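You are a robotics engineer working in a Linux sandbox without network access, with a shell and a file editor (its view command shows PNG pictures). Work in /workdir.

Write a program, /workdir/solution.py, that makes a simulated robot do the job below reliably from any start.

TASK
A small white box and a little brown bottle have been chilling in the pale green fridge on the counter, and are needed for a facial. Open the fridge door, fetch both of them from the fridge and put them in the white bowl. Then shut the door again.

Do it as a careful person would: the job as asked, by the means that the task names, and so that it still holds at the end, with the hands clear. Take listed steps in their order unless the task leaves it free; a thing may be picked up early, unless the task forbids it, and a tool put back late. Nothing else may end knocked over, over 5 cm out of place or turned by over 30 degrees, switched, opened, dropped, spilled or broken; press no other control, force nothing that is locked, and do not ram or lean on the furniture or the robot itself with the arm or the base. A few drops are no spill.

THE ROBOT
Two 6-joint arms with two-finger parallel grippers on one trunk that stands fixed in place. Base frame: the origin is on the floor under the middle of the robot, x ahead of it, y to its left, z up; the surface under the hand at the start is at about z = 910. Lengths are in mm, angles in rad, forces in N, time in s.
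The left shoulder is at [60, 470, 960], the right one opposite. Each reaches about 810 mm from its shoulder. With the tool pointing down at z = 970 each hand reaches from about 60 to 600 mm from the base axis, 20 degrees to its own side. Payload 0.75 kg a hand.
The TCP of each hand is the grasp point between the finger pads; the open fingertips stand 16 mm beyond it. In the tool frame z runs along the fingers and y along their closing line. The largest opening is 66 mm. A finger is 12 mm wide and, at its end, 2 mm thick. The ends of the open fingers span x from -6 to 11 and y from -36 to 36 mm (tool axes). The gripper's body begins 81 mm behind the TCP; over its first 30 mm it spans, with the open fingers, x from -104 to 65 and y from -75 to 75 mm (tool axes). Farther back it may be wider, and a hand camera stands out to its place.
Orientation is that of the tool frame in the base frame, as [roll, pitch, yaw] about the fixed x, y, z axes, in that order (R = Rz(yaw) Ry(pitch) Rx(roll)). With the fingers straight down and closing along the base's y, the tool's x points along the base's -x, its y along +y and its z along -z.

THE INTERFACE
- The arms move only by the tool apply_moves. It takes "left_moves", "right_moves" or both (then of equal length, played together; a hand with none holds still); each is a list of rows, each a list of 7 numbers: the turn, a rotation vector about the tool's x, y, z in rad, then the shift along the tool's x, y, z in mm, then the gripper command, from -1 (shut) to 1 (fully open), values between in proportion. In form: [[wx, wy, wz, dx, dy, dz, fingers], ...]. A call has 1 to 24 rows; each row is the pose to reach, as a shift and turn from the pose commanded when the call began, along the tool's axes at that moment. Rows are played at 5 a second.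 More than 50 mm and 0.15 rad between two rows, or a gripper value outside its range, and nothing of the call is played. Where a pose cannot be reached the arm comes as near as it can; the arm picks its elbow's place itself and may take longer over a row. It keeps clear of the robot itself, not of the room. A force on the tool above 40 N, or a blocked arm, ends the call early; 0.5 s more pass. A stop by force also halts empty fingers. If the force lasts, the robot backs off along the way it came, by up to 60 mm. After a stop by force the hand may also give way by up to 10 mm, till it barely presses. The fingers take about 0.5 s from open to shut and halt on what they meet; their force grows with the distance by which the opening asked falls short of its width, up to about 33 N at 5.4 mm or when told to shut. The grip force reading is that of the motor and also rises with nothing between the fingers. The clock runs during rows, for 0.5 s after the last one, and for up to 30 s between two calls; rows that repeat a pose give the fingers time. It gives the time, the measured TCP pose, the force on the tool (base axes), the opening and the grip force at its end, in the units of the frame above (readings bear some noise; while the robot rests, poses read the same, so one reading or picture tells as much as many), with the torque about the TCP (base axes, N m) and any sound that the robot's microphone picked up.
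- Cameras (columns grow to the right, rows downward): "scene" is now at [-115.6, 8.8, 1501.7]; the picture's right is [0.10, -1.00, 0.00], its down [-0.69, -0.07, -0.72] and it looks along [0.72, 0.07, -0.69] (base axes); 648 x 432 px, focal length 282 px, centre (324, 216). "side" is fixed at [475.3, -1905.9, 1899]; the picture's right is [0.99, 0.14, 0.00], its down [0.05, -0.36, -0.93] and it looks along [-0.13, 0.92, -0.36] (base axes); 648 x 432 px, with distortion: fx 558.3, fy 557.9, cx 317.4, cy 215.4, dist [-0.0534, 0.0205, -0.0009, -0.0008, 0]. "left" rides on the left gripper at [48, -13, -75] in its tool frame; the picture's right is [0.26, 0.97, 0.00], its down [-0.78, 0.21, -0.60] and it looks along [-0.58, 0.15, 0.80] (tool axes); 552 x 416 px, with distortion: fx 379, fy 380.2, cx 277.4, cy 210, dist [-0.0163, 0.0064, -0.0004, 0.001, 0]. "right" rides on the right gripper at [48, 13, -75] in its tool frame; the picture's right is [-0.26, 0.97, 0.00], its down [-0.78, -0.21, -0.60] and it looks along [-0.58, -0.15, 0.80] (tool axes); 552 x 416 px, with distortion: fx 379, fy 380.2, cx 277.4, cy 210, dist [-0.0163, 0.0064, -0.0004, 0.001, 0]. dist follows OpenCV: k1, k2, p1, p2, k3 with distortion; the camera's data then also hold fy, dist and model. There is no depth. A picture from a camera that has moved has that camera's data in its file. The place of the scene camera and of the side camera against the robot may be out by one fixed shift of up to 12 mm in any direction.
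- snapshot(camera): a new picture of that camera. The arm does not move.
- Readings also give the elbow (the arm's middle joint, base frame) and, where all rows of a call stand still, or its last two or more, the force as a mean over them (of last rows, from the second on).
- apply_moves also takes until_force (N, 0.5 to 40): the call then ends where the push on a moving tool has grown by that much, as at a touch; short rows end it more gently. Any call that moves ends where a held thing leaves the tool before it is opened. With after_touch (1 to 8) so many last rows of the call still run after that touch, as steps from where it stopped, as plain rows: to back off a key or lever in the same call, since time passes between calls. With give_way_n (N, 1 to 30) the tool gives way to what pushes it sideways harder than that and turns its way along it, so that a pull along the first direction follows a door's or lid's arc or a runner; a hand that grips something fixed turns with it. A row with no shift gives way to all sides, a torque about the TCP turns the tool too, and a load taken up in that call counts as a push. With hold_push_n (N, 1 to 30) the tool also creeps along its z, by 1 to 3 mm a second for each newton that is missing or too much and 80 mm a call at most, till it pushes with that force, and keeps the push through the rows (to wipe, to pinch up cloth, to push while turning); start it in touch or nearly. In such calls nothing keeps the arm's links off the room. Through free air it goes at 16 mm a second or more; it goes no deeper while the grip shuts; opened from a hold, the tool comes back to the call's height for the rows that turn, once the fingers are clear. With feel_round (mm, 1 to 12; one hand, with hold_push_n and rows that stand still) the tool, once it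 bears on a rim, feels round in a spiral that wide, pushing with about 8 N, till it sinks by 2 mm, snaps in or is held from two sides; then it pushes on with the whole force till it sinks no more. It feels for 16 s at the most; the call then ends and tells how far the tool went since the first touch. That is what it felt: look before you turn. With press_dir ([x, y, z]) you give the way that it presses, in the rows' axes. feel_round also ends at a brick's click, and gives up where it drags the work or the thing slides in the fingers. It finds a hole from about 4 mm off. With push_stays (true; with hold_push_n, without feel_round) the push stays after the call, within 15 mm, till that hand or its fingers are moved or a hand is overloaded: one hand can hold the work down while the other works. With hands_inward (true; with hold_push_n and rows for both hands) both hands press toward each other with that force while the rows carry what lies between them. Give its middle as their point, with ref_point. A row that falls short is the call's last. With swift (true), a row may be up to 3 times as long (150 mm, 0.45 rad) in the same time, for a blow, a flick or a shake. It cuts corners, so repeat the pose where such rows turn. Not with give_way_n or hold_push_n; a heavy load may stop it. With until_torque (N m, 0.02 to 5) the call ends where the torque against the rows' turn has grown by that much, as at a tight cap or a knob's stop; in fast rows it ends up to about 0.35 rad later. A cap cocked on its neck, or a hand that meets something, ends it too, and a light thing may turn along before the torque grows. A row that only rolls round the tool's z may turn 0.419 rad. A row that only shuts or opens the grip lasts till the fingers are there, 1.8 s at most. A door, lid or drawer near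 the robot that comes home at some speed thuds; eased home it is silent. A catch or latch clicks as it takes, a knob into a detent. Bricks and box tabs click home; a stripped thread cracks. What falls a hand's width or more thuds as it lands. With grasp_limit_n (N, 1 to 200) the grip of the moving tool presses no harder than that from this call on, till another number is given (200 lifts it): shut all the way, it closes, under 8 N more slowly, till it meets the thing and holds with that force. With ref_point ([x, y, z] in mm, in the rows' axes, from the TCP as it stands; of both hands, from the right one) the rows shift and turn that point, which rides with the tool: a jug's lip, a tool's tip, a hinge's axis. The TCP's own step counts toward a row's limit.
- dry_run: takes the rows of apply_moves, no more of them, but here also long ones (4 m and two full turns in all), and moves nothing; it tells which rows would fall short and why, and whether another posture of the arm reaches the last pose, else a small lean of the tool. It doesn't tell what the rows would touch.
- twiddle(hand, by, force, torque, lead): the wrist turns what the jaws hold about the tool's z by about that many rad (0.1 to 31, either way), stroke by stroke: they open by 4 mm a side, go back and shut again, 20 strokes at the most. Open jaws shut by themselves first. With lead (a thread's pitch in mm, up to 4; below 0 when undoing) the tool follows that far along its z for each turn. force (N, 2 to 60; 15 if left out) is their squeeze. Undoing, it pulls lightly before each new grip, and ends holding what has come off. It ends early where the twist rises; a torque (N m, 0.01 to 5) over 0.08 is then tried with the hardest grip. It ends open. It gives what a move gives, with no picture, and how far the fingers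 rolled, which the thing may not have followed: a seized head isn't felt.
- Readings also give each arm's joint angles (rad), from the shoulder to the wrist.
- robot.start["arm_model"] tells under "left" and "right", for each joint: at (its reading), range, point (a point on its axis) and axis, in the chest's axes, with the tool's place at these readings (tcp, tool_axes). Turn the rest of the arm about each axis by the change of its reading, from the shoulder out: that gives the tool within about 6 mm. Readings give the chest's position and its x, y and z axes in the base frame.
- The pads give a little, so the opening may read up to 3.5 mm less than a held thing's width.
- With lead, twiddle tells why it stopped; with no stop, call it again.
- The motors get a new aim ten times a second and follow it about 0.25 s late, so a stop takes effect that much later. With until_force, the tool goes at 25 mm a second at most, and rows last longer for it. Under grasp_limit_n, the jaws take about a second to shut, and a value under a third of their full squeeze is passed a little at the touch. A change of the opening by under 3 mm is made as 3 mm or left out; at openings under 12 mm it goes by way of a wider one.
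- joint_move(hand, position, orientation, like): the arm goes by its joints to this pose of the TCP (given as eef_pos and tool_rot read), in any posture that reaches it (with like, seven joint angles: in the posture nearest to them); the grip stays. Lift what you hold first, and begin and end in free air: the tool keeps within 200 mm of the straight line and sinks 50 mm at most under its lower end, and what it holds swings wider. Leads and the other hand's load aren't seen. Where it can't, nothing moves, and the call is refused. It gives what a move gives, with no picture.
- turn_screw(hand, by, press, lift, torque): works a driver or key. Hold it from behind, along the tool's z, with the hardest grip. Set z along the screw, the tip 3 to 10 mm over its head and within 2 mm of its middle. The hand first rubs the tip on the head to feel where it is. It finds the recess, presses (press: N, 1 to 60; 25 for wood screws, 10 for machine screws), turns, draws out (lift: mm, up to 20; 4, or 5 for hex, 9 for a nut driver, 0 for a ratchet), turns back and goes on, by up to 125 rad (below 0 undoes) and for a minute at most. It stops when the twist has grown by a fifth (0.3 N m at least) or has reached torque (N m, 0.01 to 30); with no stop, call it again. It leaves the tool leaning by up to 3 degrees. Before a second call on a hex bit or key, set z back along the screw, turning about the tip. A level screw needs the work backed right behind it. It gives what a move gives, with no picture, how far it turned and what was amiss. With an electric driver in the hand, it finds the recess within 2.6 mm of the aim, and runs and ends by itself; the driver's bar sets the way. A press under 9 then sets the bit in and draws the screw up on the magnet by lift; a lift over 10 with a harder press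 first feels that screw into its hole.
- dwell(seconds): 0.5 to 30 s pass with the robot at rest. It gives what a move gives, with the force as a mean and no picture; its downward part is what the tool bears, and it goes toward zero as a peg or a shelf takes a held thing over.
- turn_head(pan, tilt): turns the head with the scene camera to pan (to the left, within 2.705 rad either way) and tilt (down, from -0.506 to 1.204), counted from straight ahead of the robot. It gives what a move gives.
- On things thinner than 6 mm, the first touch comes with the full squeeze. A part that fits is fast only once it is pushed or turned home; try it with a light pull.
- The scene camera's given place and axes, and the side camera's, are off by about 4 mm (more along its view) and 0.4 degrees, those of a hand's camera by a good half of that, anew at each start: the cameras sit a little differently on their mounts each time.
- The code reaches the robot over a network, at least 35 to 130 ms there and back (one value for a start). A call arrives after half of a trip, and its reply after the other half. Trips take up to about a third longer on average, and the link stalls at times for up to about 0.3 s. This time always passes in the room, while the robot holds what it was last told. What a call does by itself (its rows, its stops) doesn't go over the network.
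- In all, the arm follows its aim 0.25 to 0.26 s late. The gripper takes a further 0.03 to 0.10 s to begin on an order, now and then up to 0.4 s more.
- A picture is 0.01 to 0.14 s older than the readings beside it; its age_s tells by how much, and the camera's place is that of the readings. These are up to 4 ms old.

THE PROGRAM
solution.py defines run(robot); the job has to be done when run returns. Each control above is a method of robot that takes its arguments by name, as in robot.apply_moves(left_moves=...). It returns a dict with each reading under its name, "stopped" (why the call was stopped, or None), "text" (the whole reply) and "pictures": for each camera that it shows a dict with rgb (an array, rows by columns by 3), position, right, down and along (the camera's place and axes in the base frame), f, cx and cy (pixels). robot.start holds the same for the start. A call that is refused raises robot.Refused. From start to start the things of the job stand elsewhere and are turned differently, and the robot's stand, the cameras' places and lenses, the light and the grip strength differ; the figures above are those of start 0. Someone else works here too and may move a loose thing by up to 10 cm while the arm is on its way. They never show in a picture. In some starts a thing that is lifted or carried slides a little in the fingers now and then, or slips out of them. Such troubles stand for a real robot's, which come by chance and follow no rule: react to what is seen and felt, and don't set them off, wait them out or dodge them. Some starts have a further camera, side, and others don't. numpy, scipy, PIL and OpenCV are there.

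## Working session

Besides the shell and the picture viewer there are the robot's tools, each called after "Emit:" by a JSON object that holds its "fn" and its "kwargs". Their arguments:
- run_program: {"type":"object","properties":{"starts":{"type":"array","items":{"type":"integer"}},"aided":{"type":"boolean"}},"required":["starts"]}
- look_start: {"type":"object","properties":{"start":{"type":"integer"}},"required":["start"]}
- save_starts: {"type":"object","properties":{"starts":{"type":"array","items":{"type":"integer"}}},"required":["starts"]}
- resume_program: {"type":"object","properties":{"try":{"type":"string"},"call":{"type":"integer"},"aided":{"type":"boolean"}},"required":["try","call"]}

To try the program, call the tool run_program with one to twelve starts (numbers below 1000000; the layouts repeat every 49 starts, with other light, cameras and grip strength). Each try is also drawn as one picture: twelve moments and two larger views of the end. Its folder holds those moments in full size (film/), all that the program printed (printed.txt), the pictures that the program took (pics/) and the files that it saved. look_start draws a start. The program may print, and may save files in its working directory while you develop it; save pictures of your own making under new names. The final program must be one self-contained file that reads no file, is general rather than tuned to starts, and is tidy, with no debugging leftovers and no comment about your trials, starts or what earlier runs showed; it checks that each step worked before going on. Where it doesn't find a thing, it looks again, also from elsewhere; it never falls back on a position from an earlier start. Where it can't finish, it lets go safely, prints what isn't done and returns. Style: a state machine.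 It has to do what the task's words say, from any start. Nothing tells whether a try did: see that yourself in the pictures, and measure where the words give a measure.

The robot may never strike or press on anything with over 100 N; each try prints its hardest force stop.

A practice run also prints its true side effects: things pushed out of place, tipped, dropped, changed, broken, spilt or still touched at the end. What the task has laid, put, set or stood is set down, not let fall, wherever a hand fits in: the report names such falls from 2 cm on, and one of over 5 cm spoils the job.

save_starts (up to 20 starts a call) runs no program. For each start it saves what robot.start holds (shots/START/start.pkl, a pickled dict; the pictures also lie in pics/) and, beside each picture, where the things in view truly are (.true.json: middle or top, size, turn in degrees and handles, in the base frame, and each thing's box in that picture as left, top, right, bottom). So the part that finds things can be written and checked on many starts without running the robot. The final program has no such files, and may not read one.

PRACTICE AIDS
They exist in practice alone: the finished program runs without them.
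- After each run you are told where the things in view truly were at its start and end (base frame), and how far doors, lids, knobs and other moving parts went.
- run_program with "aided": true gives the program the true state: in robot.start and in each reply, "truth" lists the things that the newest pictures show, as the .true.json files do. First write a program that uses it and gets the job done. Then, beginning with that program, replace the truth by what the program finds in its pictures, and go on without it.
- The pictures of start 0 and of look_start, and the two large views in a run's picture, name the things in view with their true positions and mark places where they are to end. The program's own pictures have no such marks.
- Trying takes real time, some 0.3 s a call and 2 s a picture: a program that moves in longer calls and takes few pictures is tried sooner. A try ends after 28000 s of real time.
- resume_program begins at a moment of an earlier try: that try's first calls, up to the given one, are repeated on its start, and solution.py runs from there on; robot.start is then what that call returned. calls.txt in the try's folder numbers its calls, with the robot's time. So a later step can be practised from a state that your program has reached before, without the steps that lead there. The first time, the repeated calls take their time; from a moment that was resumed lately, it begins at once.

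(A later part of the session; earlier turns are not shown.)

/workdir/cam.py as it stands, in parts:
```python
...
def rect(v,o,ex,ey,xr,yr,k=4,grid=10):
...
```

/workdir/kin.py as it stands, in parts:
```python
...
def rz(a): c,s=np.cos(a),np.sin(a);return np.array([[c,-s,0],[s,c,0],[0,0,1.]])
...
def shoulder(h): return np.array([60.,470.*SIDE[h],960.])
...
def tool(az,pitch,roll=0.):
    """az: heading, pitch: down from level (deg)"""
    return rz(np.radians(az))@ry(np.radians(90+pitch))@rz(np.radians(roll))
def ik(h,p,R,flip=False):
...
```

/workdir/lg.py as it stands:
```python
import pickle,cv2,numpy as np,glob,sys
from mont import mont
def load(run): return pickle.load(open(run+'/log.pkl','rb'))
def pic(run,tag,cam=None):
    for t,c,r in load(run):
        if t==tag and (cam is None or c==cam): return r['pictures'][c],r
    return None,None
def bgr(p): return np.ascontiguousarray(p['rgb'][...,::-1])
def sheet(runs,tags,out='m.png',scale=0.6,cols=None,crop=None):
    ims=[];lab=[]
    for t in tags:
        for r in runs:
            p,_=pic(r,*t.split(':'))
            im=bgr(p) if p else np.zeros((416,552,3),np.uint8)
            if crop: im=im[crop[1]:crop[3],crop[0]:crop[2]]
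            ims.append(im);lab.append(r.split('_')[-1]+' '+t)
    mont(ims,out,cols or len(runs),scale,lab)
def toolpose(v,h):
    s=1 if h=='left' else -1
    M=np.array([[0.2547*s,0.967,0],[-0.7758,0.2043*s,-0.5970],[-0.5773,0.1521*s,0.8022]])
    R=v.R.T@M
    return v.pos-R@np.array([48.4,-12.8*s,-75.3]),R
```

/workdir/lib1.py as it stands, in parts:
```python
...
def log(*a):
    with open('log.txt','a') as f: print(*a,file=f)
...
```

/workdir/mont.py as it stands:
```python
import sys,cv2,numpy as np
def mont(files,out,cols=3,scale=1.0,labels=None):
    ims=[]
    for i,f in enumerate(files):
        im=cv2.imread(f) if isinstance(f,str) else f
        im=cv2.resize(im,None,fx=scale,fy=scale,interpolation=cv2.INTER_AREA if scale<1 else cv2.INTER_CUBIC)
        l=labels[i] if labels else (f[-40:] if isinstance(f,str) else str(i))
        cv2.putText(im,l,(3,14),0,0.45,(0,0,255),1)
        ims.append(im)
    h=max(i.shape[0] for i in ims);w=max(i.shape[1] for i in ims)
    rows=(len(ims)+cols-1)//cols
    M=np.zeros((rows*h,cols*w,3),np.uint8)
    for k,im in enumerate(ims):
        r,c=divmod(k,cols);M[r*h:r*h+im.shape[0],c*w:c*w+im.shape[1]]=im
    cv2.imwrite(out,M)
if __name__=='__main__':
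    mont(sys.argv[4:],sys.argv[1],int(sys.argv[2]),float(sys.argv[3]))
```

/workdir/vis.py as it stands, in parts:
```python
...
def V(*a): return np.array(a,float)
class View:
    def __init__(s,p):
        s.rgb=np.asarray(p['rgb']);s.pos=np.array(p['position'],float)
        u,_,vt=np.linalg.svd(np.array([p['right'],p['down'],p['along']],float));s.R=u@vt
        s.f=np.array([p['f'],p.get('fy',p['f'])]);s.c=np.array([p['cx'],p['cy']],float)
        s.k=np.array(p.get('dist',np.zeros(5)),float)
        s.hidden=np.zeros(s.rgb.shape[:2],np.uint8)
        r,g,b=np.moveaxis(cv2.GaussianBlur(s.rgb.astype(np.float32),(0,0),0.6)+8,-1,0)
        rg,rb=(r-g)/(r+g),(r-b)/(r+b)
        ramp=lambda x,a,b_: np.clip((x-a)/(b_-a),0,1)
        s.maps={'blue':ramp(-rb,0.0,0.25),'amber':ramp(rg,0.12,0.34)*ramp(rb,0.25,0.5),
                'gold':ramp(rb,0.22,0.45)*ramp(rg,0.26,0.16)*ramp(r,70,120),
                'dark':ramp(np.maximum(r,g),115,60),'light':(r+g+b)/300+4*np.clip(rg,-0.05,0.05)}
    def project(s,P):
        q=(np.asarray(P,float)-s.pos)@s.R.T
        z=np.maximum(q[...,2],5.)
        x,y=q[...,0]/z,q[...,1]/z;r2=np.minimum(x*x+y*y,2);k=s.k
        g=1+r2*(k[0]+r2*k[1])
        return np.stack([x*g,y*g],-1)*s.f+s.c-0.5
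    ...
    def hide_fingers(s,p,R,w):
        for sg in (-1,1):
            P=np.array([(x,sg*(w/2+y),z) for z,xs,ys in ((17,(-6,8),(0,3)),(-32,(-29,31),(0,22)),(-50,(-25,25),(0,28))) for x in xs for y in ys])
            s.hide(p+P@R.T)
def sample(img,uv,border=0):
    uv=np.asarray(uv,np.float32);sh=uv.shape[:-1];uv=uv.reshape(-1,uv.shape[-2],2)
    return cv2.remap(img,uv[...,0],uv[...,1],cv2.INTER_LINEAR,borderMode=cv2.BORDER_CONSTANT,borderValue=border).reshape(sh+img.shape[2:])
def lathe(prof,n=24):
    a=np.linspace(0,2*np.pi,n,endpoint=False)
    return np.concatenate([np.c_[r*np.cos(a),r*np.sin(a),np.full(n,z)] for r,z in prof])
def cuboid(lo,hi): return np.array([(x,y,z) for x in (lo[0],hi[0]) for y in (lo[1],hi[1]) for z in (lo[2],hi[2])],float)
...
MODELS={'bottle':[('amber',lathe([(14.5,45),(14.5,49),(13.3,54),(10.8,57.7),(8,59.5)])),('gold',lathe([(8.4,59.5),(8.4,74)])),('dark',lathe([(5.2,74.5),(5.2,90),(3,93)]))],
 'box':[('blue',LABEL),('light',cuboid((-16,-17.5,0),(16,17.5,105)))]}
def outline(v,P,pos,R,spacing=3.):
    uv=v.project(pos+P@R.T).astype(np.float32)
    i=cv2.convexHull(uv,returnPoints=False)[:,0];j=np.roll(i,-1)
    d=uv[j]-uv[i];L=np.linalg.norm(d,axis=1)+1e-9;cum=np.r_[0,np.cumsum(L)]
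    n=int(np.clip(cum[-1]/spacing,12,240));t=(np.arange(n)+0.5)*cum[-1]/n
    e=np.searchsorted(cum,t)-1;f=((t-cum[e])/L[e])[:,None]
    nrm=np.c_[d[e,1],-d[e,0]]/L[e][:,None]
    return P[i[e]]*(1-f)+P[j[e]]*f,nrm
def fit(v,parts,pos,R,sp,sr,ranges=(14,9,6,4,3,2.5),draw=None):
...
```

View /workdir/m.png

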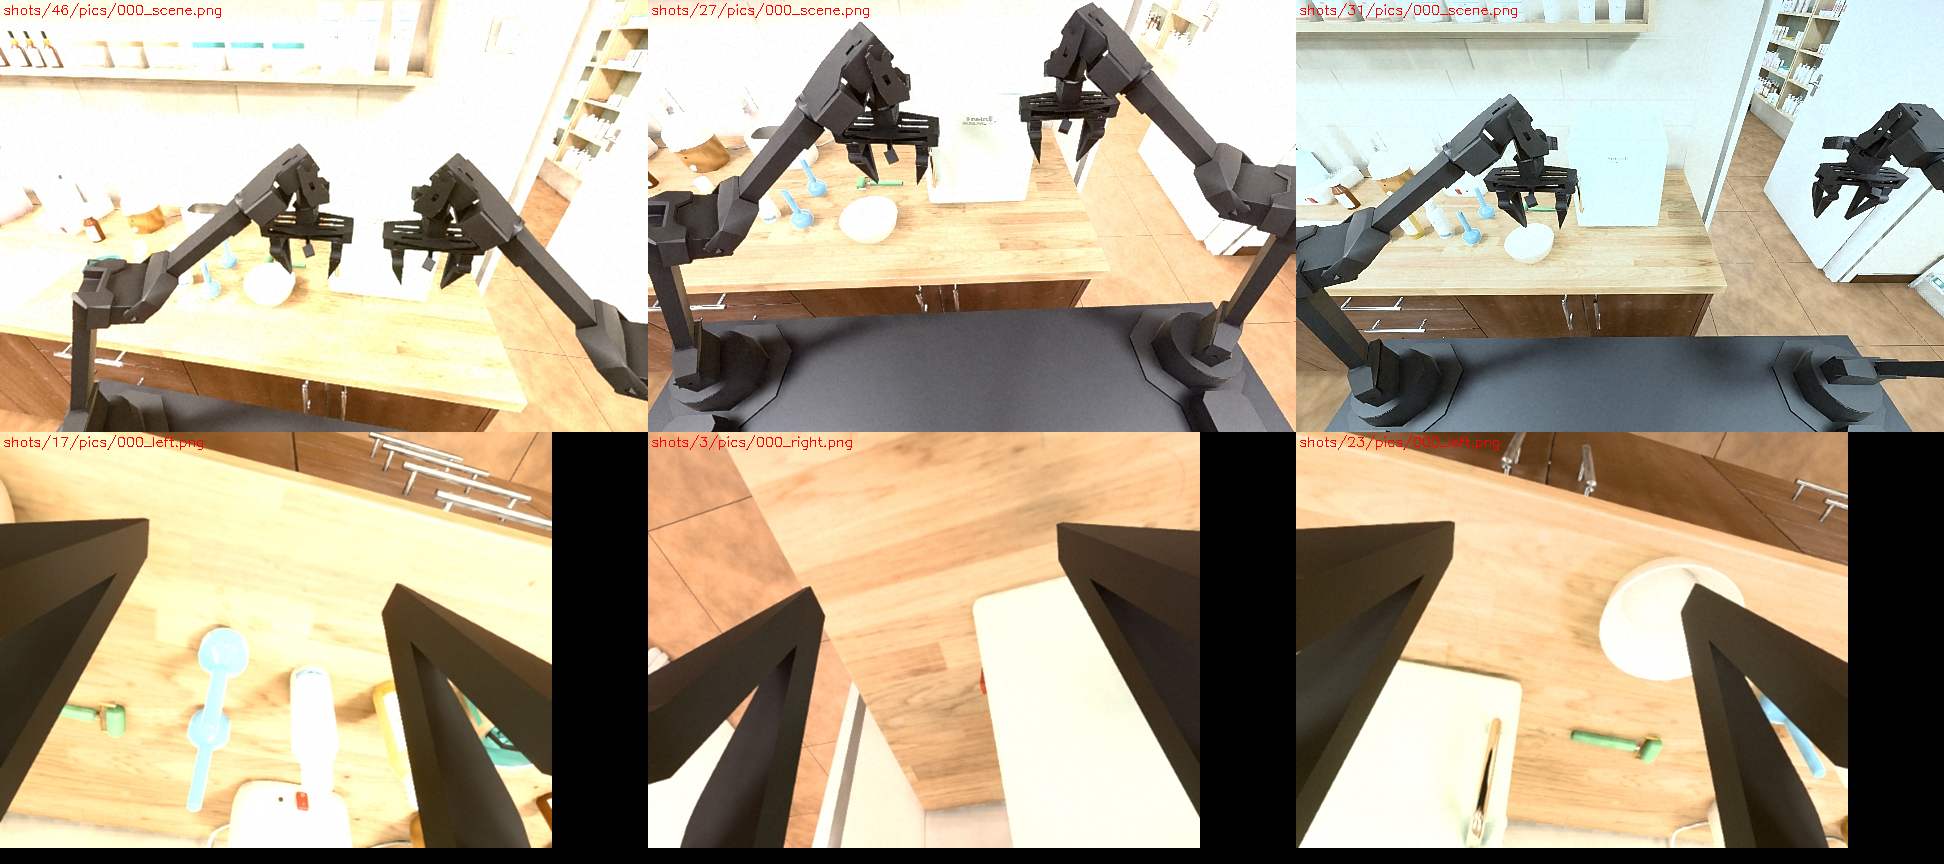

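```bash
cd /workdir; python3 - <<'E'
from lg import *;from cam import *
ims=[]
v=View(pic('runs/005_start10','clear')[0]);ims.append(rect(v,(450,-150,910),(0,-1,0),(0,0,1),(-160,160),(-10,330),k=2,grid=20))
v=View(pic('runs/005_start19','door100')[0]);ims.append(rect(v,(480,50,910),(0,-1,0),(0,0,1),(-160,160),(-10,330),k=2,grid=20))
v=View(pic('runs/005_start19','handle70')[0]);ims.append(rect(v,(422,160,1065),(0,-1,0),(0,0,1),(-60,60),(-20,150),k=4))
mont(ims,'m.png',3)
import json
ims=[]
for s in range(49):
    d=pickle.load(open(f'shots/{s}/start.pkl','rb'))
    if 'side' not in d['pictures']: continue
    v=View(d['pictures']['side'])
    t={x['name']:x for x in json.load(open(f'shots/{s}/pics/000_side.true.json'))['things']}
    b=t.get('manicure soak bowl')
    if b and 'box' in b: ims.append((b['box'][2]-b['box'][0],s,v,b))
ims.sort(key=lambda x:-x[0]);out=[]
for w,s,v,b in ims[:6]:
    c=np.array(b['centre']);c[2]=910;d=c-v.pos;print(s,w,d);d[2]=0;d/=np.linalg.norm(d)
    out.append(rect(v,c,(d[1],-d[0],0),(0,0,1),(-80,80),(-30,100),k=4))
mont(out,'m2.png',3)
E
```

```text
32 119 [ -91.5 -603.  -339.3]
30 110 [-150.1 -565.9 -504.8]
1 102 [ 647.7 -355.3 -557.1]
41 102 [ 617.  -433.1 -379. ]
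26 98 [ 805.6 -218.2 -392.6]
15 79 [ 733.9  646.8 -352.6]
```

View /workdir/m.png

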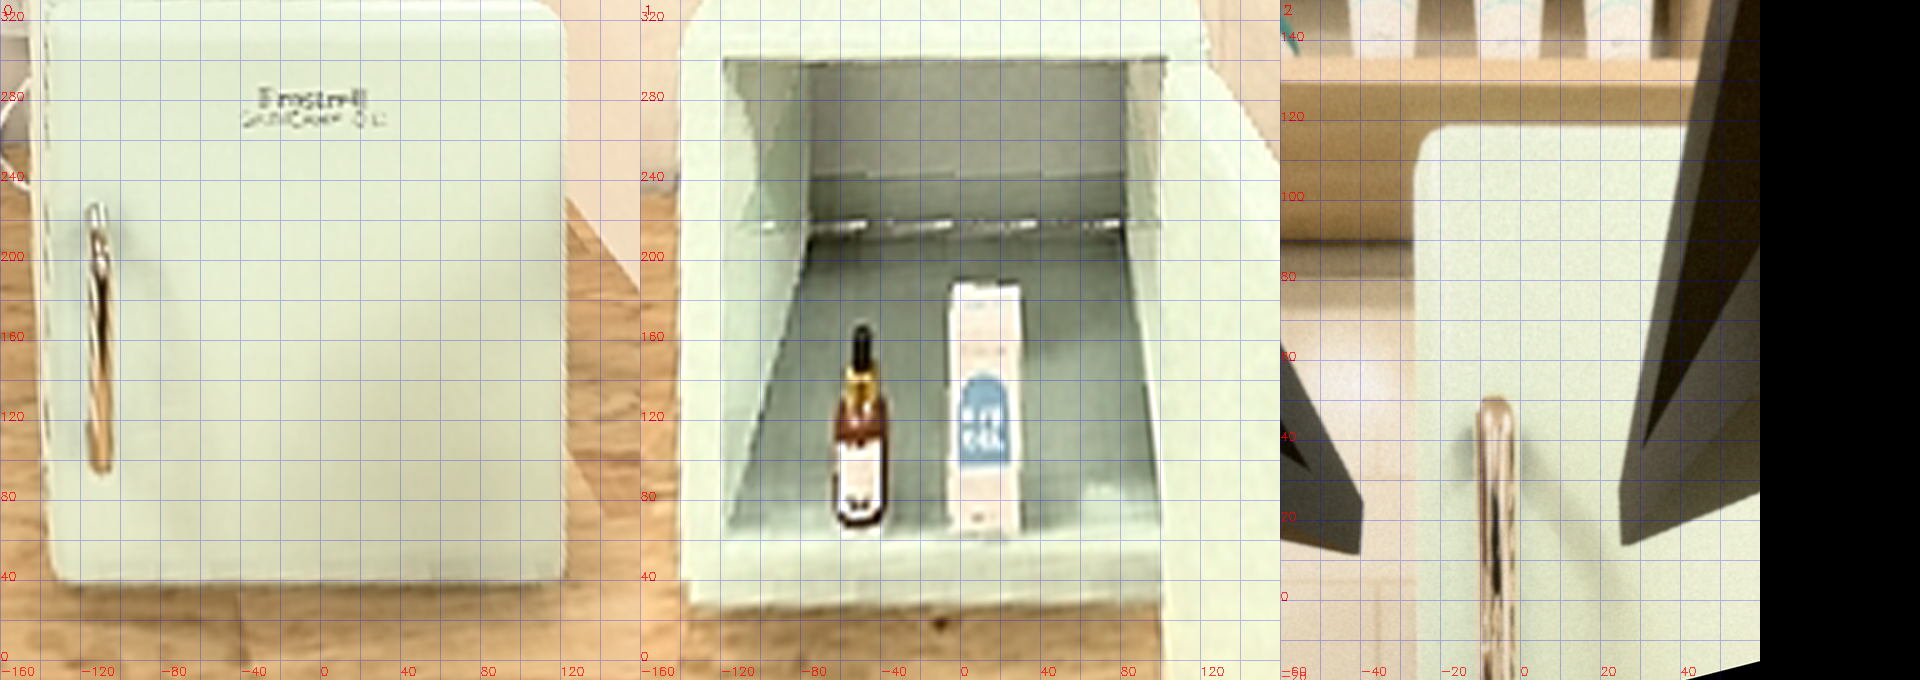

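View /workdir/m2.png

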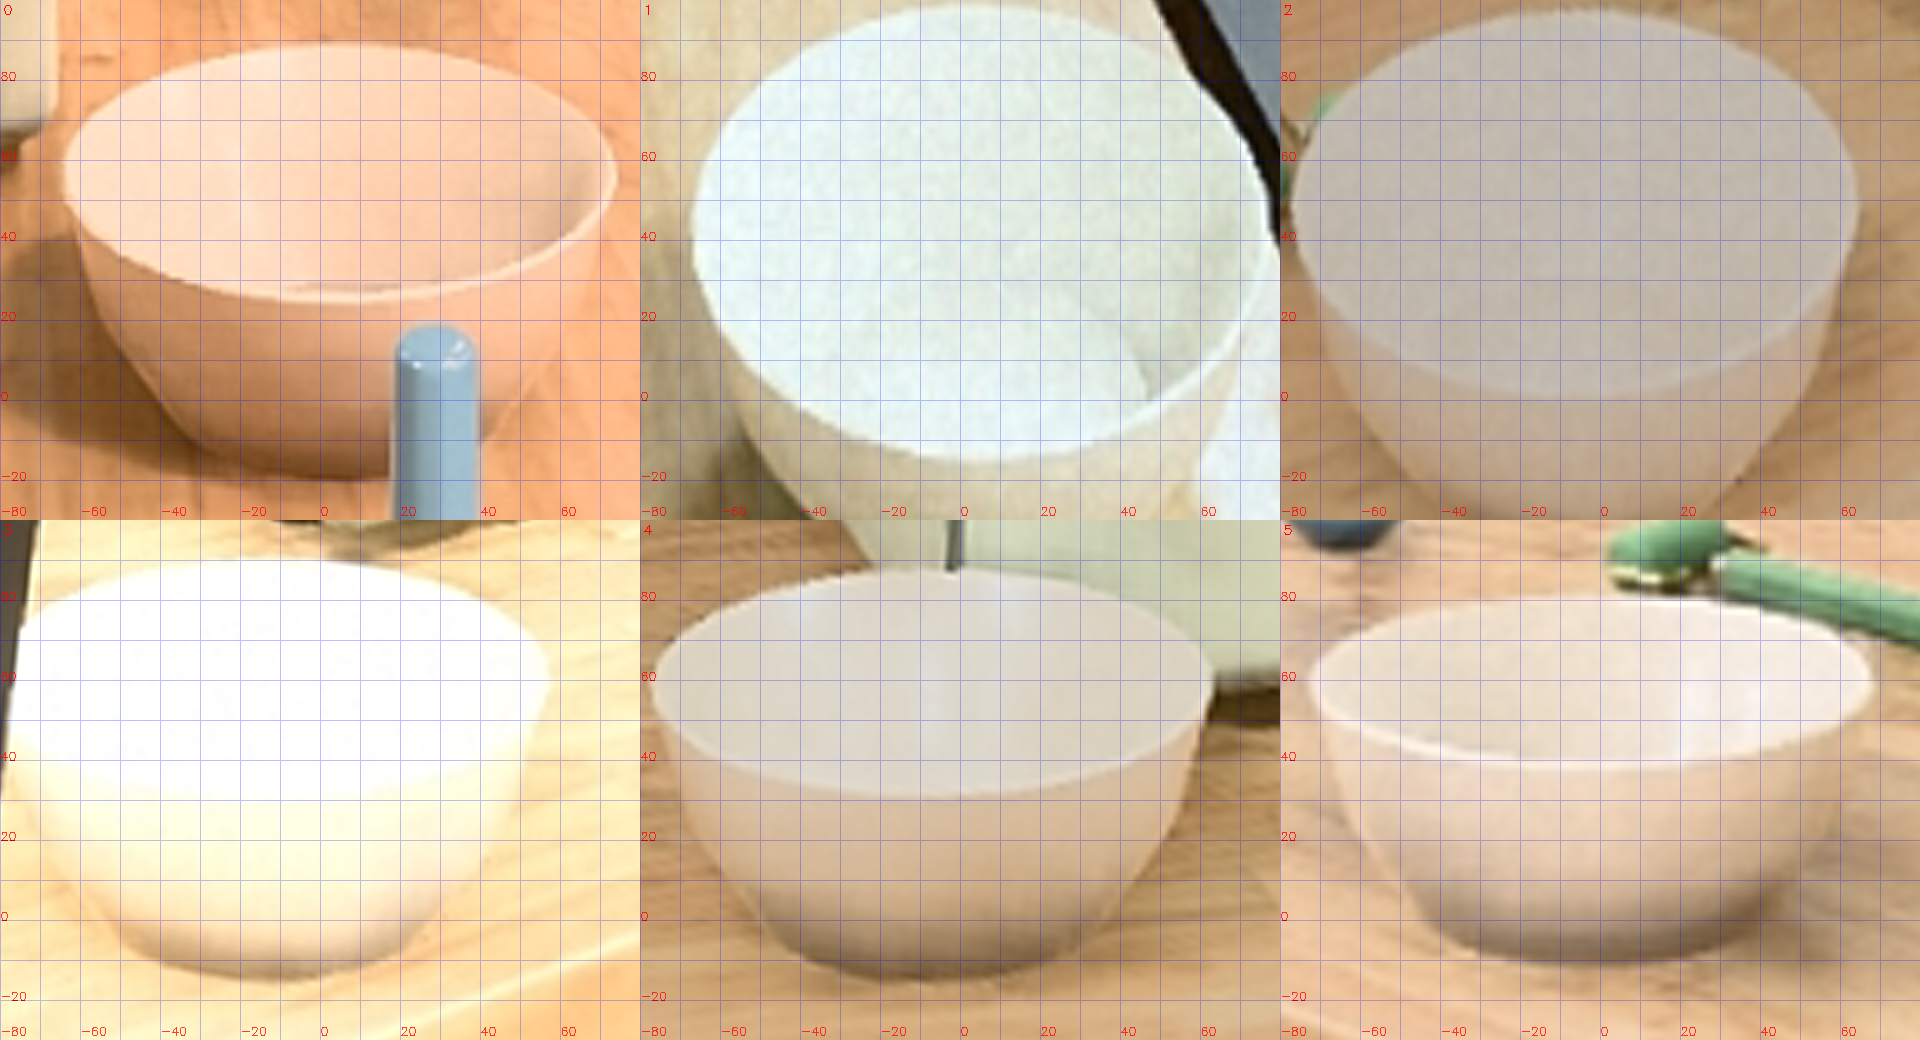

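```bash
cd /workdir; python3 - <<'E'
s=open('vis.py').read()
a=s.index("        r,g,b=np.moveaxis");b=s.index("    def project")
s=s[:a]+'''        r,g,b=np.moveaxis(np.log(cv2.GaussianBlur(s.rgb.astype(np.float32),(0,0),0.6)+12),-1,0)
        light=(r+g+b)/3;pale=b-r;red=r-g
        bright=light>np.percentile(light,60)
        pale=pale-np.median(pale[bright]);red=red-np.median(red[bright])
        green=-red-0.25*pale
        s.light=light-np.median(light[bright])
        s.maps={'fridge':np.clip(green,-0.06,0.1)*10+np.clip(pale,-0.3,0.15)*2,
                'pale':np.clip(pale,-0.4,0.2)*4,
                'blue':np.clip(pale,0,0.6)*2.2,
                'amber':np.clip(red,0,0.6)*1.6+np.clip(-s.light,0,1.2)*0.4,
                'gold':np.clip(-pale-1.6*red,0,0.6)*2,
                'dark':np.clip(-s.light-np.clip(-pale,0,2),0,1.6)*1.2,
                'white':s.light*2.5+np.clip(red,-0.1,0.06)*8}
'''+s[b:]
s=s.replace("('light',cuboid","('white',cuboid")
s+='''
def rounded(lo,hi,r):
    d=np.array([(x,y,z) for x in (-1,0,1) for y in (-1,0,1) for z in (-1,0,1) if x or y or z],float)
    d/=np.linalg.norm(d,axis=1,keepdims=True)
    return (cuboid(np.add(lo,r),np.subtract(hi,r))[:,None]+r*d).reshape(-1,3)
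BOWL=lathe([(70,56),(70,54),(63,30),(52,12),(42,1)],36)
FRIDGE=rounded((-170,-135,14),(140,135,310),10)
'''
open('vis.py','w').write(s)
E
cat > t2.py <<'E'
from lg import *;from vis import *
import json,vis
np.set_printoptions(precision=1,suppress=True)
D=[]
for s in range(49):
    d=pickle.load(open(f'shots/{s}/start.pkl','rb'));v=View(d['pictures']['scene'])
    t={x['name']:x for x in json.load(open(f'shots/{s}/pics/000_scene.true.json'))['things']}
    v.hidden=cv2.dilate((v.light<-0.9).astype(np.uint8),np.ones((5,5),np.uint8))
    D.append((v,V(*t['skincare fridge door']['pivot'])+(170,132,0),V(*t['manicure soak bowl']['centre'][:2],910)))
def go(F,B,show=False):
    X=[];Q=[];ims=[]
    for s,(v,f,b) in enumerate(D):
        im=np.ascontiguousarray(v.rgb[...,::-1])
        p,R,q=fit(v,[('fridge',F+f-v.pos),('pale',B+b-v.pos)],v.pos,np.eye(3),(10,10,10),(.4,.4,.4),draw=im if show else None)
        X.append(np.r_[p-v.pos,p+R@(f-v.pos)-f,p+R@(b-v.pos)-b,np.degrees(Rot.from_matrix(R).as_rotvec())]);Q.append(q);ims.append(im[60:330,180:500])
    X=np.array(X)
    if show:
        print(X[:,:3].T);mont([ims[i] for i in (0,8,10,11,21,26,28,42)],'m.png',4,1.5)
    return np.mean(Q).round(3),X.mean(0),X.std(0)
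if __name__=='__main__':
  print(*go(FRIDGE,BOWL,True))
  for z in (8,14,20,26):
    for r in (8,14):
        print(z,r,*go(rounded((-170,-135,z),(140,135,310),r),BOWL))
E
python3 t2.py
```

```text
[[ 13.9   0.7  16.8 -10.7   5.7   1.4   8.8   9.9  13.4   1.1  16.2  14.1
   -0.7   0.4   4.    3.4  -1.9   0.9   7.4  15.2  -3.7   7.9  16.5  11.5
    9.   10.7   7.4  -1.5   7.7  -4.5   6.4   6.6   3.2  10.7   3.8  -3.3
   -4.6   6.4   9.4   8.3   0.2  11.6  -5.1   7.6   2.1  17.3 -10.9  13.9
   12.5]
 [  3.    9.4   6.2  -3.7  -6.4  -5.4   5.3   5.6  -7.4   2.1  -3.    0.3
    4.  -11.    1.4  -5.9   2.2  10.2  -7.3   6.3  -2.   -4.7   3.9  -0.4
    2.6  -4.2   5.2   6.3  -9.5  -8.3   8.9  -3.7  -3.7  -0.4   8.    0.3
    8.   -9.   -7.1   6.3  -8.8   4.1  -2.2   5.7   1.6  -4.6  -1.5   0.2
    1.1]
 [  5.6   6.6  -0.5   4.8   5.9   1.7  -2.4   5.3  -1.1  -1.7   7.    3.
    4.3  12.5  -0.6   1.8   2.7  -0.2   3.1   1.    2.7   1.3  -0.1   5.4
    9.7  -0.2   3.4   1.2   3.6   6.8   2.9  -1.5   3.8  -2.6   4.2   7.1
    3.7   3.9  -3.9   4.4   1.1   6.8  -1.1   4.4   1.6   4.3  -0.5   1.2
   -4.7]]
0.947 [ 5.7 -0.   2.6  2.2  1.1 -1.8  2.4  1.3  0.5  0.2  0.3 -0. ] [7.1 5.7 3.4 7.  7.8 4.2 7.  7.3 3.8 0.2 0.2 0.2]
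8 8 0.886 [ 7.8 -1.2  2.7  4.7  1.4 -1.2  4.   0.7  0.5  0.   0.3  0.2] [7.7 5.7 3.6 7.1 7.9 4.9 7.3 7.3 4.1 0.2 0.2 0.2]
8 14 0.932 [ 4.4 -0.4  5.1  1.5  0.8  1.4  1.   0.4  2.7 -0.   0.3  0.1] [7.2 5.7 3.7 7.  7.9 4.2 7.  7.3 3.9 0.2 0.2 0.2]
14 8 0.946 [ 7.2 -0.7  2.2  3.6  1.4 -2.5  3.4  1.2 -0.1  0.2  0.3  0. ] [7.3 5.7 3.5 7.1 7.9 4.2 7.1 7.3 3.8 0.2 0.2 0.2]
14 14 0.931 [ 2.5  1.5  2.7 -0.2  0.4 -0.6  0.8  1.4  1.3  0.2  0.2 -0.2] [6.7 5.9 3.5 6.9 7.8 4.2 6.8 7.4 3.9 0.2 0.1 0.2]
20 8 0.944 [ 4.1  1.3 -0.5  1.6  1.1 -3.7  2.7  2.2 -1.3  0.3  0.2 -0.2] [6.6 5.7 3.2 6.9 7.8 4.2 6.8 7.4 3.8 0.2 0.1 0.2]
20 14 0.896 [ 0.   3.   0.2 -1.5  0.2 -1.5  0.6  2.1  0.3  0.3  0.1 -0.4] [6.3 6.  3.5 6.8 7.8 4.4 6.6 7.4 4.  0.2 0.1 0.2]
26 8 0.85 [ 3.1  2.  -1.7  1.   1.1 -4.3  2.6  2.7 -1.8  0.4  0.2 -0.4] [6.2 5.8 3.5 6.8 7.8 4.5 6.5 7.4 4.  0.2 0.1 0.2]
26 14 0.775 [ 0.9  2.6  0.6 -1.1  0.3 -1.8  0.8  2.   0.3  0.3  0.2 -0.4] [6.2 6.  4.  6.8 7.8 5.  6.5 7.5 4.3 0.2 0.1 0.2]
```

View /workdir/m.png

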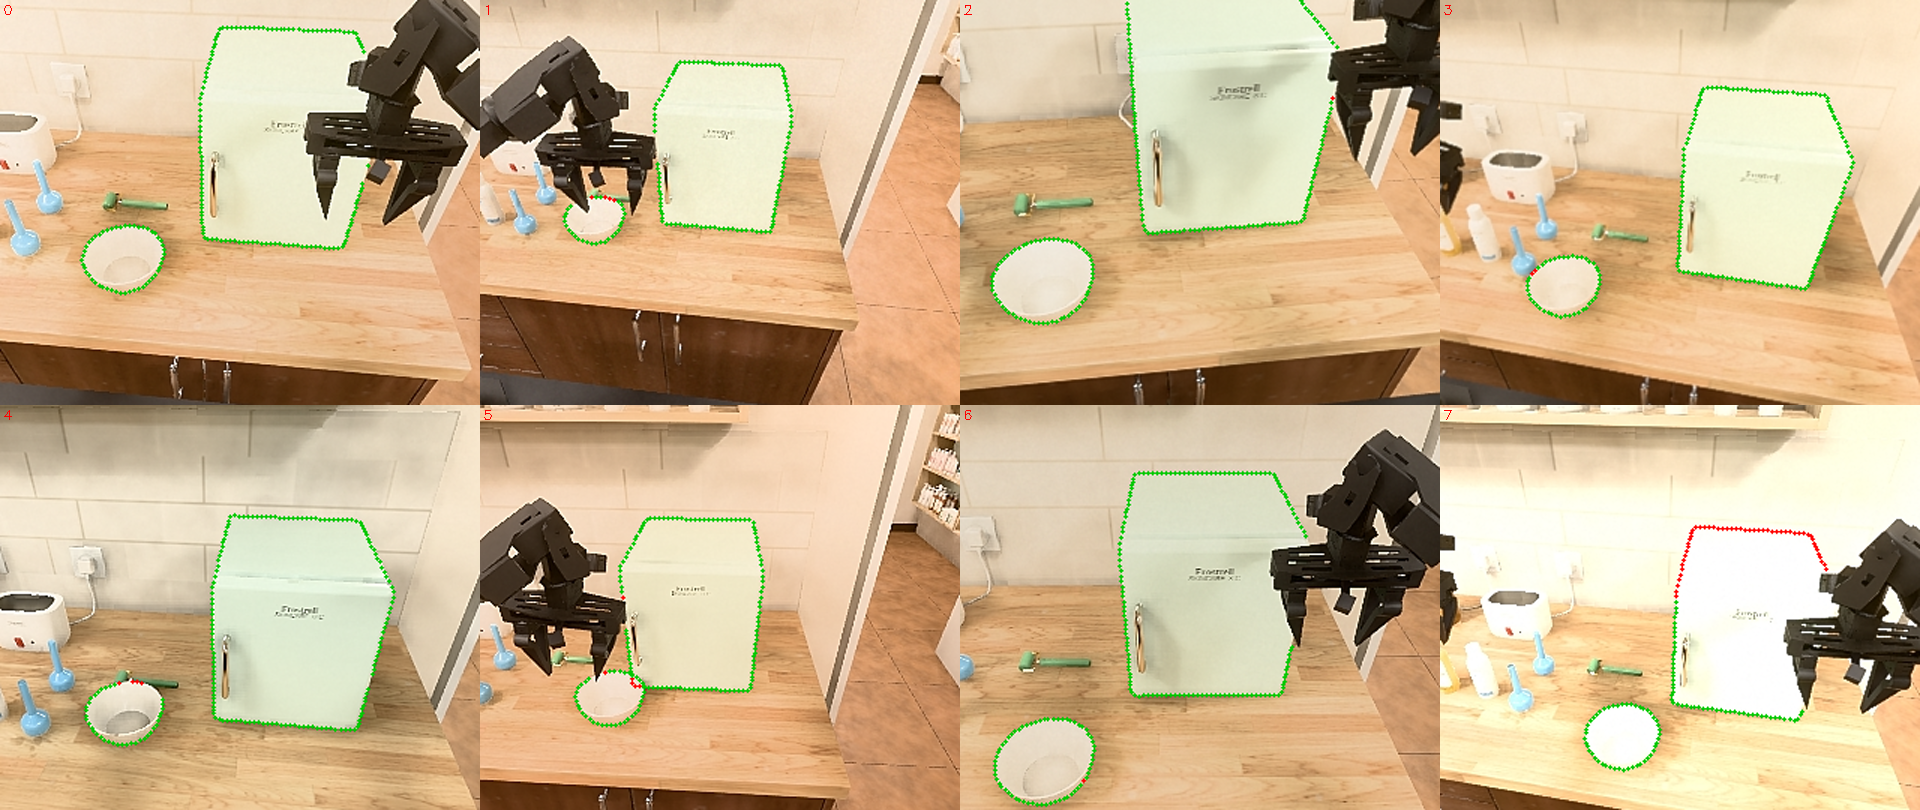

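```bash
cd /workdir; python3 - <<'E'
s=open('vis.py').read()
s=s.replace("FRIDGE=rounded((-170,-135,14)","FRIDGE=rounded((-170,-135,15)")
s=s.replace("""                'pale':np""","""                'steel':-np.clip(green,-0.1,0.1)*7-np.clip(pale,-0.5,0.15)*1.5+np.clip(-s.light-0.15,0,0.6),
                'pale':np""")
s+='''
def grid(*ax): return np.stack(np.meshgrid(*[np.atleast_1d(a) for a in ax],indexing='ij'),-1).reshape(-1,len(ax)).astype(float)
def search(v,parts,spots,turns,gap=2.5,spacing=8.):
    best=(-9,None,None);mid=spots.mean(0)
    maps={ch:np.where(v.hidden>0,np.nan,cv2.GaussianBlur(v.maps[ch],(0,0),gap/2)).astype(np.float32) for ch,_ in parts}
    for R in turns:
        total=0
        for ch,P in parts:
            Q,N=outline(v,P,mid,R,spacing);sc=[]
            for some in np.array_split(spots,1+len(spots)//4000):
                uv=v.project(some[:,None]+Q@R.T)
                d=np.clip(sample(maps[ch],uv-gap*N,np.nan)-sample(maps[ch],uv+gap*N,np.nan),-0.4,0.7)
                ok=np.isfinite(d);sc.append(np.where(ok,d,0).sum(1)/(ok.sum(1)*0.6+0.4*ok.sum(1).max()+1))
            total=total+np.concatenate(sc)/len(parts)
        i=total.argmax()
        if total[i]>best[0]: best=(total[i],spots[i],R)
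    return best
BAR=lathe([(2,-55),(4.3,-53),(5.3,-50),(5.3,50),(4.3,53),(2,55)],16)
DOOR=rounded((28,-245,-140),(54,25,155),10)
HANDLE=[('steel',BAR),('fridge',DOOR)]
def close_handle(v,pos,R,reach=40,draw=None):
    f=pos-v.pos;f[2]=0;f/=np.linalg.norm(f);B=np.array([f,(-f[1],f[0],0),(0,0,1)])
    spots=pos+grid(np.arange(-16,17,8),np.arange(-reach,reach+1,2),np.arange(-20,21,5))@B
    sc,p,R1=search(v,HANDLE,spots,[Rot.from_rotvec(f*a).as_matrix()@R for a in np.radians(np.arange(-9,10,3))],gap=4,spacing=8)
    return *fit(v,HANDLE,p,R1,(10,10,10),(3,3,3),ranges=(9,6,4,3,2.5),draw=draw),sc
'''
s=s.replace("np.clip(cum[-1]/spacing,12,240)","np.clip(cum[-1]/spacing,12,1000/spacing)")
open('vis.py','w').write(s)
E
cat > t3.py <<'E'
from lg import *;from vis import *
import time
np.set_printoptions(precision=1,suppress=True)
ims=[]
for s in (1,19,26,10,15,29):
  for tag,c,r in load('runs/005_start%d'%s):
    if not tag.startswith('handle'): continue
    v=View(r['pictures'][c]);tp,tR=toolpose(v,c);v.hide_fingers(tp,tR,44)
    t=[x for x in r['truth'] if x['name'].endswith('door')][0]
    im=bgr(r['pictures'][c]);h=V(*t['handles'][0]);R=Rot.from_euler('z',t['now'],degrees=True).as_matrix();t0=time.time()
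    p,R1,q,sc=close_handle(v,h,R,draw=im)
    print(s,c,tag,p-h,np.degrees(Rot.from_matrix(R1@R.T).as_rotvec()),round(q,2),round(sc,2),round(time.time()-t0,1))
    ims.append(im)
mont(ims,'m.png',6,0.58)
E
python3 t3.py
```

```text
1 left handle70 [20.1  6.1  8.8] [ 1.3 -3.2  0.3] 0.85 0.58 0.2
1 left handle3 [14.9  4.5  7.6] [ 1.4 -1.3  0.1] 0.89 0.49 0.2
1 right handle70 [19.5  1.8  3.8] [ 2.  -2.  -2.5] 0.73 0.36 0.2
1 right handle3 [  6.9  -6.  -17.9] [-2.1  3.5 -2.1] 0.49 0.28 0.2
19 left handle70 [17.8  5.4  1.3] [-0.2 -2.2  0.4] 0.8 0.61 0.2
19 left handle3 [11.2  5.4  0.3] [-0.1 -1.1 -0. ] 0.85 0.54 0.2
19 right handle70 [10.   9.8  5. ] [-1.8 -6.5  0.8] 0.92 0.57 0.2
19 right handle3 [4.5 4.9 1.1] [-3.1 -5.3  0.5] 0.89 0.59 0.2
26 left handle70 [12.8  5.  -3.5] [-5.8  0.7  1.8] 0.77 0.59 0.2
26 left handle3 [ 6.1  6.  -3.7] [-5.9  1.9  0.7] 0.8 0.44 0.2
26 right handle70 [ 4.7 14.3  7.4] [-0.2 -4.3  1.5] 0.89 0.53 0.2
26 right handle3 [-1.3  6.5  4.6] [-1.4 -3.2  0.9] 0.8 0.43 0.2
10 right handle70 [ 9.6 17.4 10. ] [ 2.3 -3.3  0.9] 0.63 0.43 0.2
10 right handle3 [-4.8  9.3  4.2] [ 1.2 -0.6  0.1] 0.75 0.43 0.2
15 right handle70 [37.3 -6.  15.9] [ 0.6 -4.9 -2.6] 0.84 0.55 0.2
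15 right handle3 [20.  -6.9  7.4] [-0.4 -2.  -3.7] 0.8 0.38 0.2
29 right handle70 [-2.9 49.9 22.9] [ 2.  -6.5  3.5] 0.25 0.22 0.2
29 right handle3 [-25.1  32.3   4.8] [-0.8 -1.5 -2.8] 0.15 0.13 0.2
```

View /workdir/m.png

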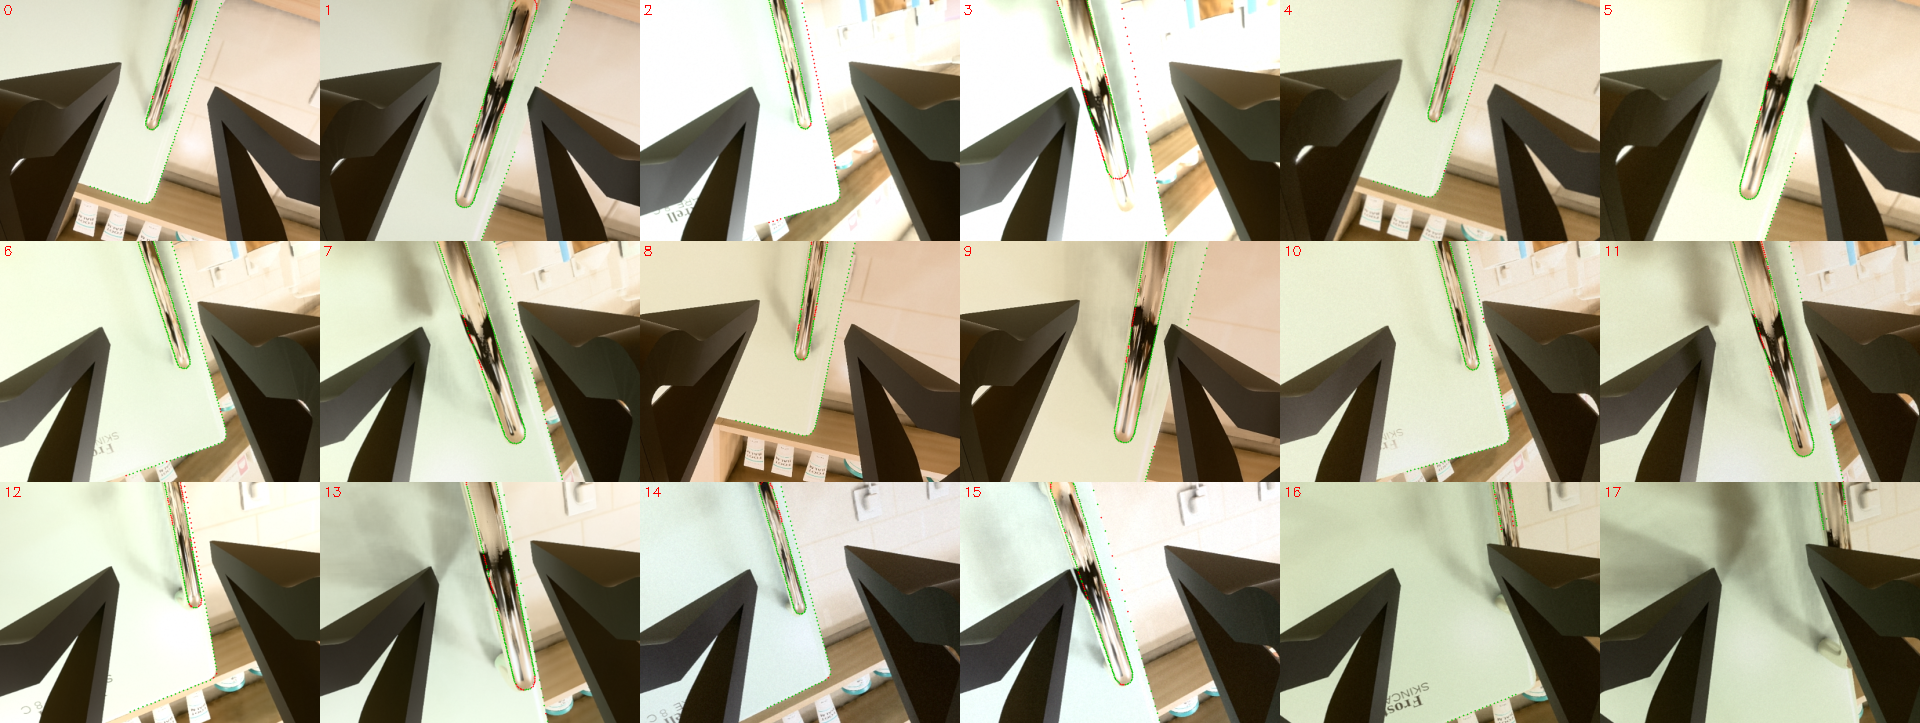

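```bash
cd /workdir; cat > t4.py <<'E'
from kin import *
np.set_printoptions(precision=2,suppress=True,linewidth=200)
V=lambda *a:np.array(a,float)
def reach(h,p,R): return np.linalg.norm(p-R[:,2]*L3-shoulder(h))
for piv in [(450,-182),(450,-282),(450,-82),(500,-232),(500,-182),(500,-132),(500,-82),(550,-132),(550,-82)]:
    piv=V(*piv,0);h=piv+(-28,242,1050)
    for az0,p0 in [(20,20),(25,15),(30,12),(35,8),(40,5),(44,3)]:
        if reach('right',h,tool(az0,p0))<585: break
    out=[]
    for th in range(0,101,5):
        az=az0+(85-az0)*th/95;p=p0+(38-p0)*min(1,th/40)
        P=piv+rz(np.radians(th))@(h-piv);q=ik('right',P,tool(az,p));w=P-tool(az,p)[:,2]*200-shoulder('right')
        out.append(np.r_[q,np.hypot(*w[:2])])
    out=np.array(out)
    print(piv[:2],az0,p0,round(reach('right',h,tool(az0,p0))),'q5',out[:,5].min().round(2),out[:,5].max().round(2),'q1min',out[:,1].min().round(2),'dq4',abs(np.diff(out[:,4])).max().round(2),'rmin',out[:,7].min().round(),'pre q5',[ik('right',h-tool(az0,p0)[:,2]*d,tool(az0,p0))[[4,5]] for d in (0,110)])
    t=piv+(170,132,0)+(-100,100,1228)
    print('   top',[(az,p,round(reach('left',t,tool(az,p)))) for az,p in ((-50,30),(-60,25),(-60,18),(-55,15))])
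E
python3 t4.py
```

```text
[ 450. -182.] 20 20 526 q5 0.36 1.12 q1min -0.65 dq4 0.25 rmin 160.0 pre q5 [array([-1.3 ,  0.82]), array([-1.31,  0.98])]
   top [(-50, 30, 583), (-60, 25, 574), (-60, 18, 554), (-55, 15, 541)]
[ 450. -282.] 20 20 440 q5 0.41 1.62 q1min -0.83 dq4 0.24 rmin 117.0 pre q5 [array([-1.5,  0.7]), array([-1.4,  0.9])]
   top [(-50, 30, 638), (-60, 25, 626), (-60, 18, 607), (-55, 15, 596)]
[450. -82.] 30 12 581 q5 0.35 0.73 q1min -0.42 dq4 0.21 rmin 220.0 pre q5 [array([-1.32,  0.71]), array([-1.53,  0.82])]
   top [(-50, 30, 540), (-60, 25, 536), (-60, 18, 516), (-55, 15, 500)]
[ 500. -232.] 20 20 503 q5 0.35 1.34 q1min -0.56 dq4 0.24 rmin 181.0 pre q5 [array([-1.36,  0.67]), array([-1.36,  0.83])]
   top [(-50, 30, 639), (-60, 25, 631), (-60, 18, 612), (-55, 15, 599)]
[ 500. -182.] 20 20 545 q5 0.35 1.15 q1min -0.48 dq4 0.24 rmin 204.0 pre q5 [array([-1.23,  0.75]), array([-1.3 ,  0.88])]
   top [(-50, 30, 614), (-60, 25, 608), (-60, 18, 588), (-55, 15, 575)]
[ 500. -132.] 25 15 570 q5 0.36 0.97 q1min -0.39 dq4 0.21 rmin 229.0 pre q5 [array([-1.28,  0.7 ]), array([-1.45,  0.81])]
   top [(-50, 30, 592), (-60, 25, 588), (-60, 18, 568), (-55, 15, 554)]
[500. -82.] 40 5 575 q5 0.33 0.82 q1min -0.29 dq4 0.23 rmin 256.0 pre q5 [array([-1.67,  0.4 ]), array([-2.11,  0.57])]
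   top [(-50, 30, 574), (-60, 25, 572), (-60, 18, 552), (-55, 15, 536)]
[ 550. -132.] 30 12 579 q5 0.4 1.03 q1min -0.24 dq4 0.17 rmin 272.0 pre q5 [array([-1.27,  0.51]), array([-1.64,  0.6 ])]
   top [(-50, 30, 627), (-60, 25, 624), (-60, 18, 606), (-55, 15, 591)]
[550. -82.] 44 3 594 q5 0.2 0.89 q1min -0.16 dq4 0.32 rmin 296.0 pre q5 [array([-1.47,  0.23]), array([-2.46,  0.45])]
   top [(-50, 30, 610), (-60, 25, 609), (-60, 18, 591), (-55, 15, 575)]
```

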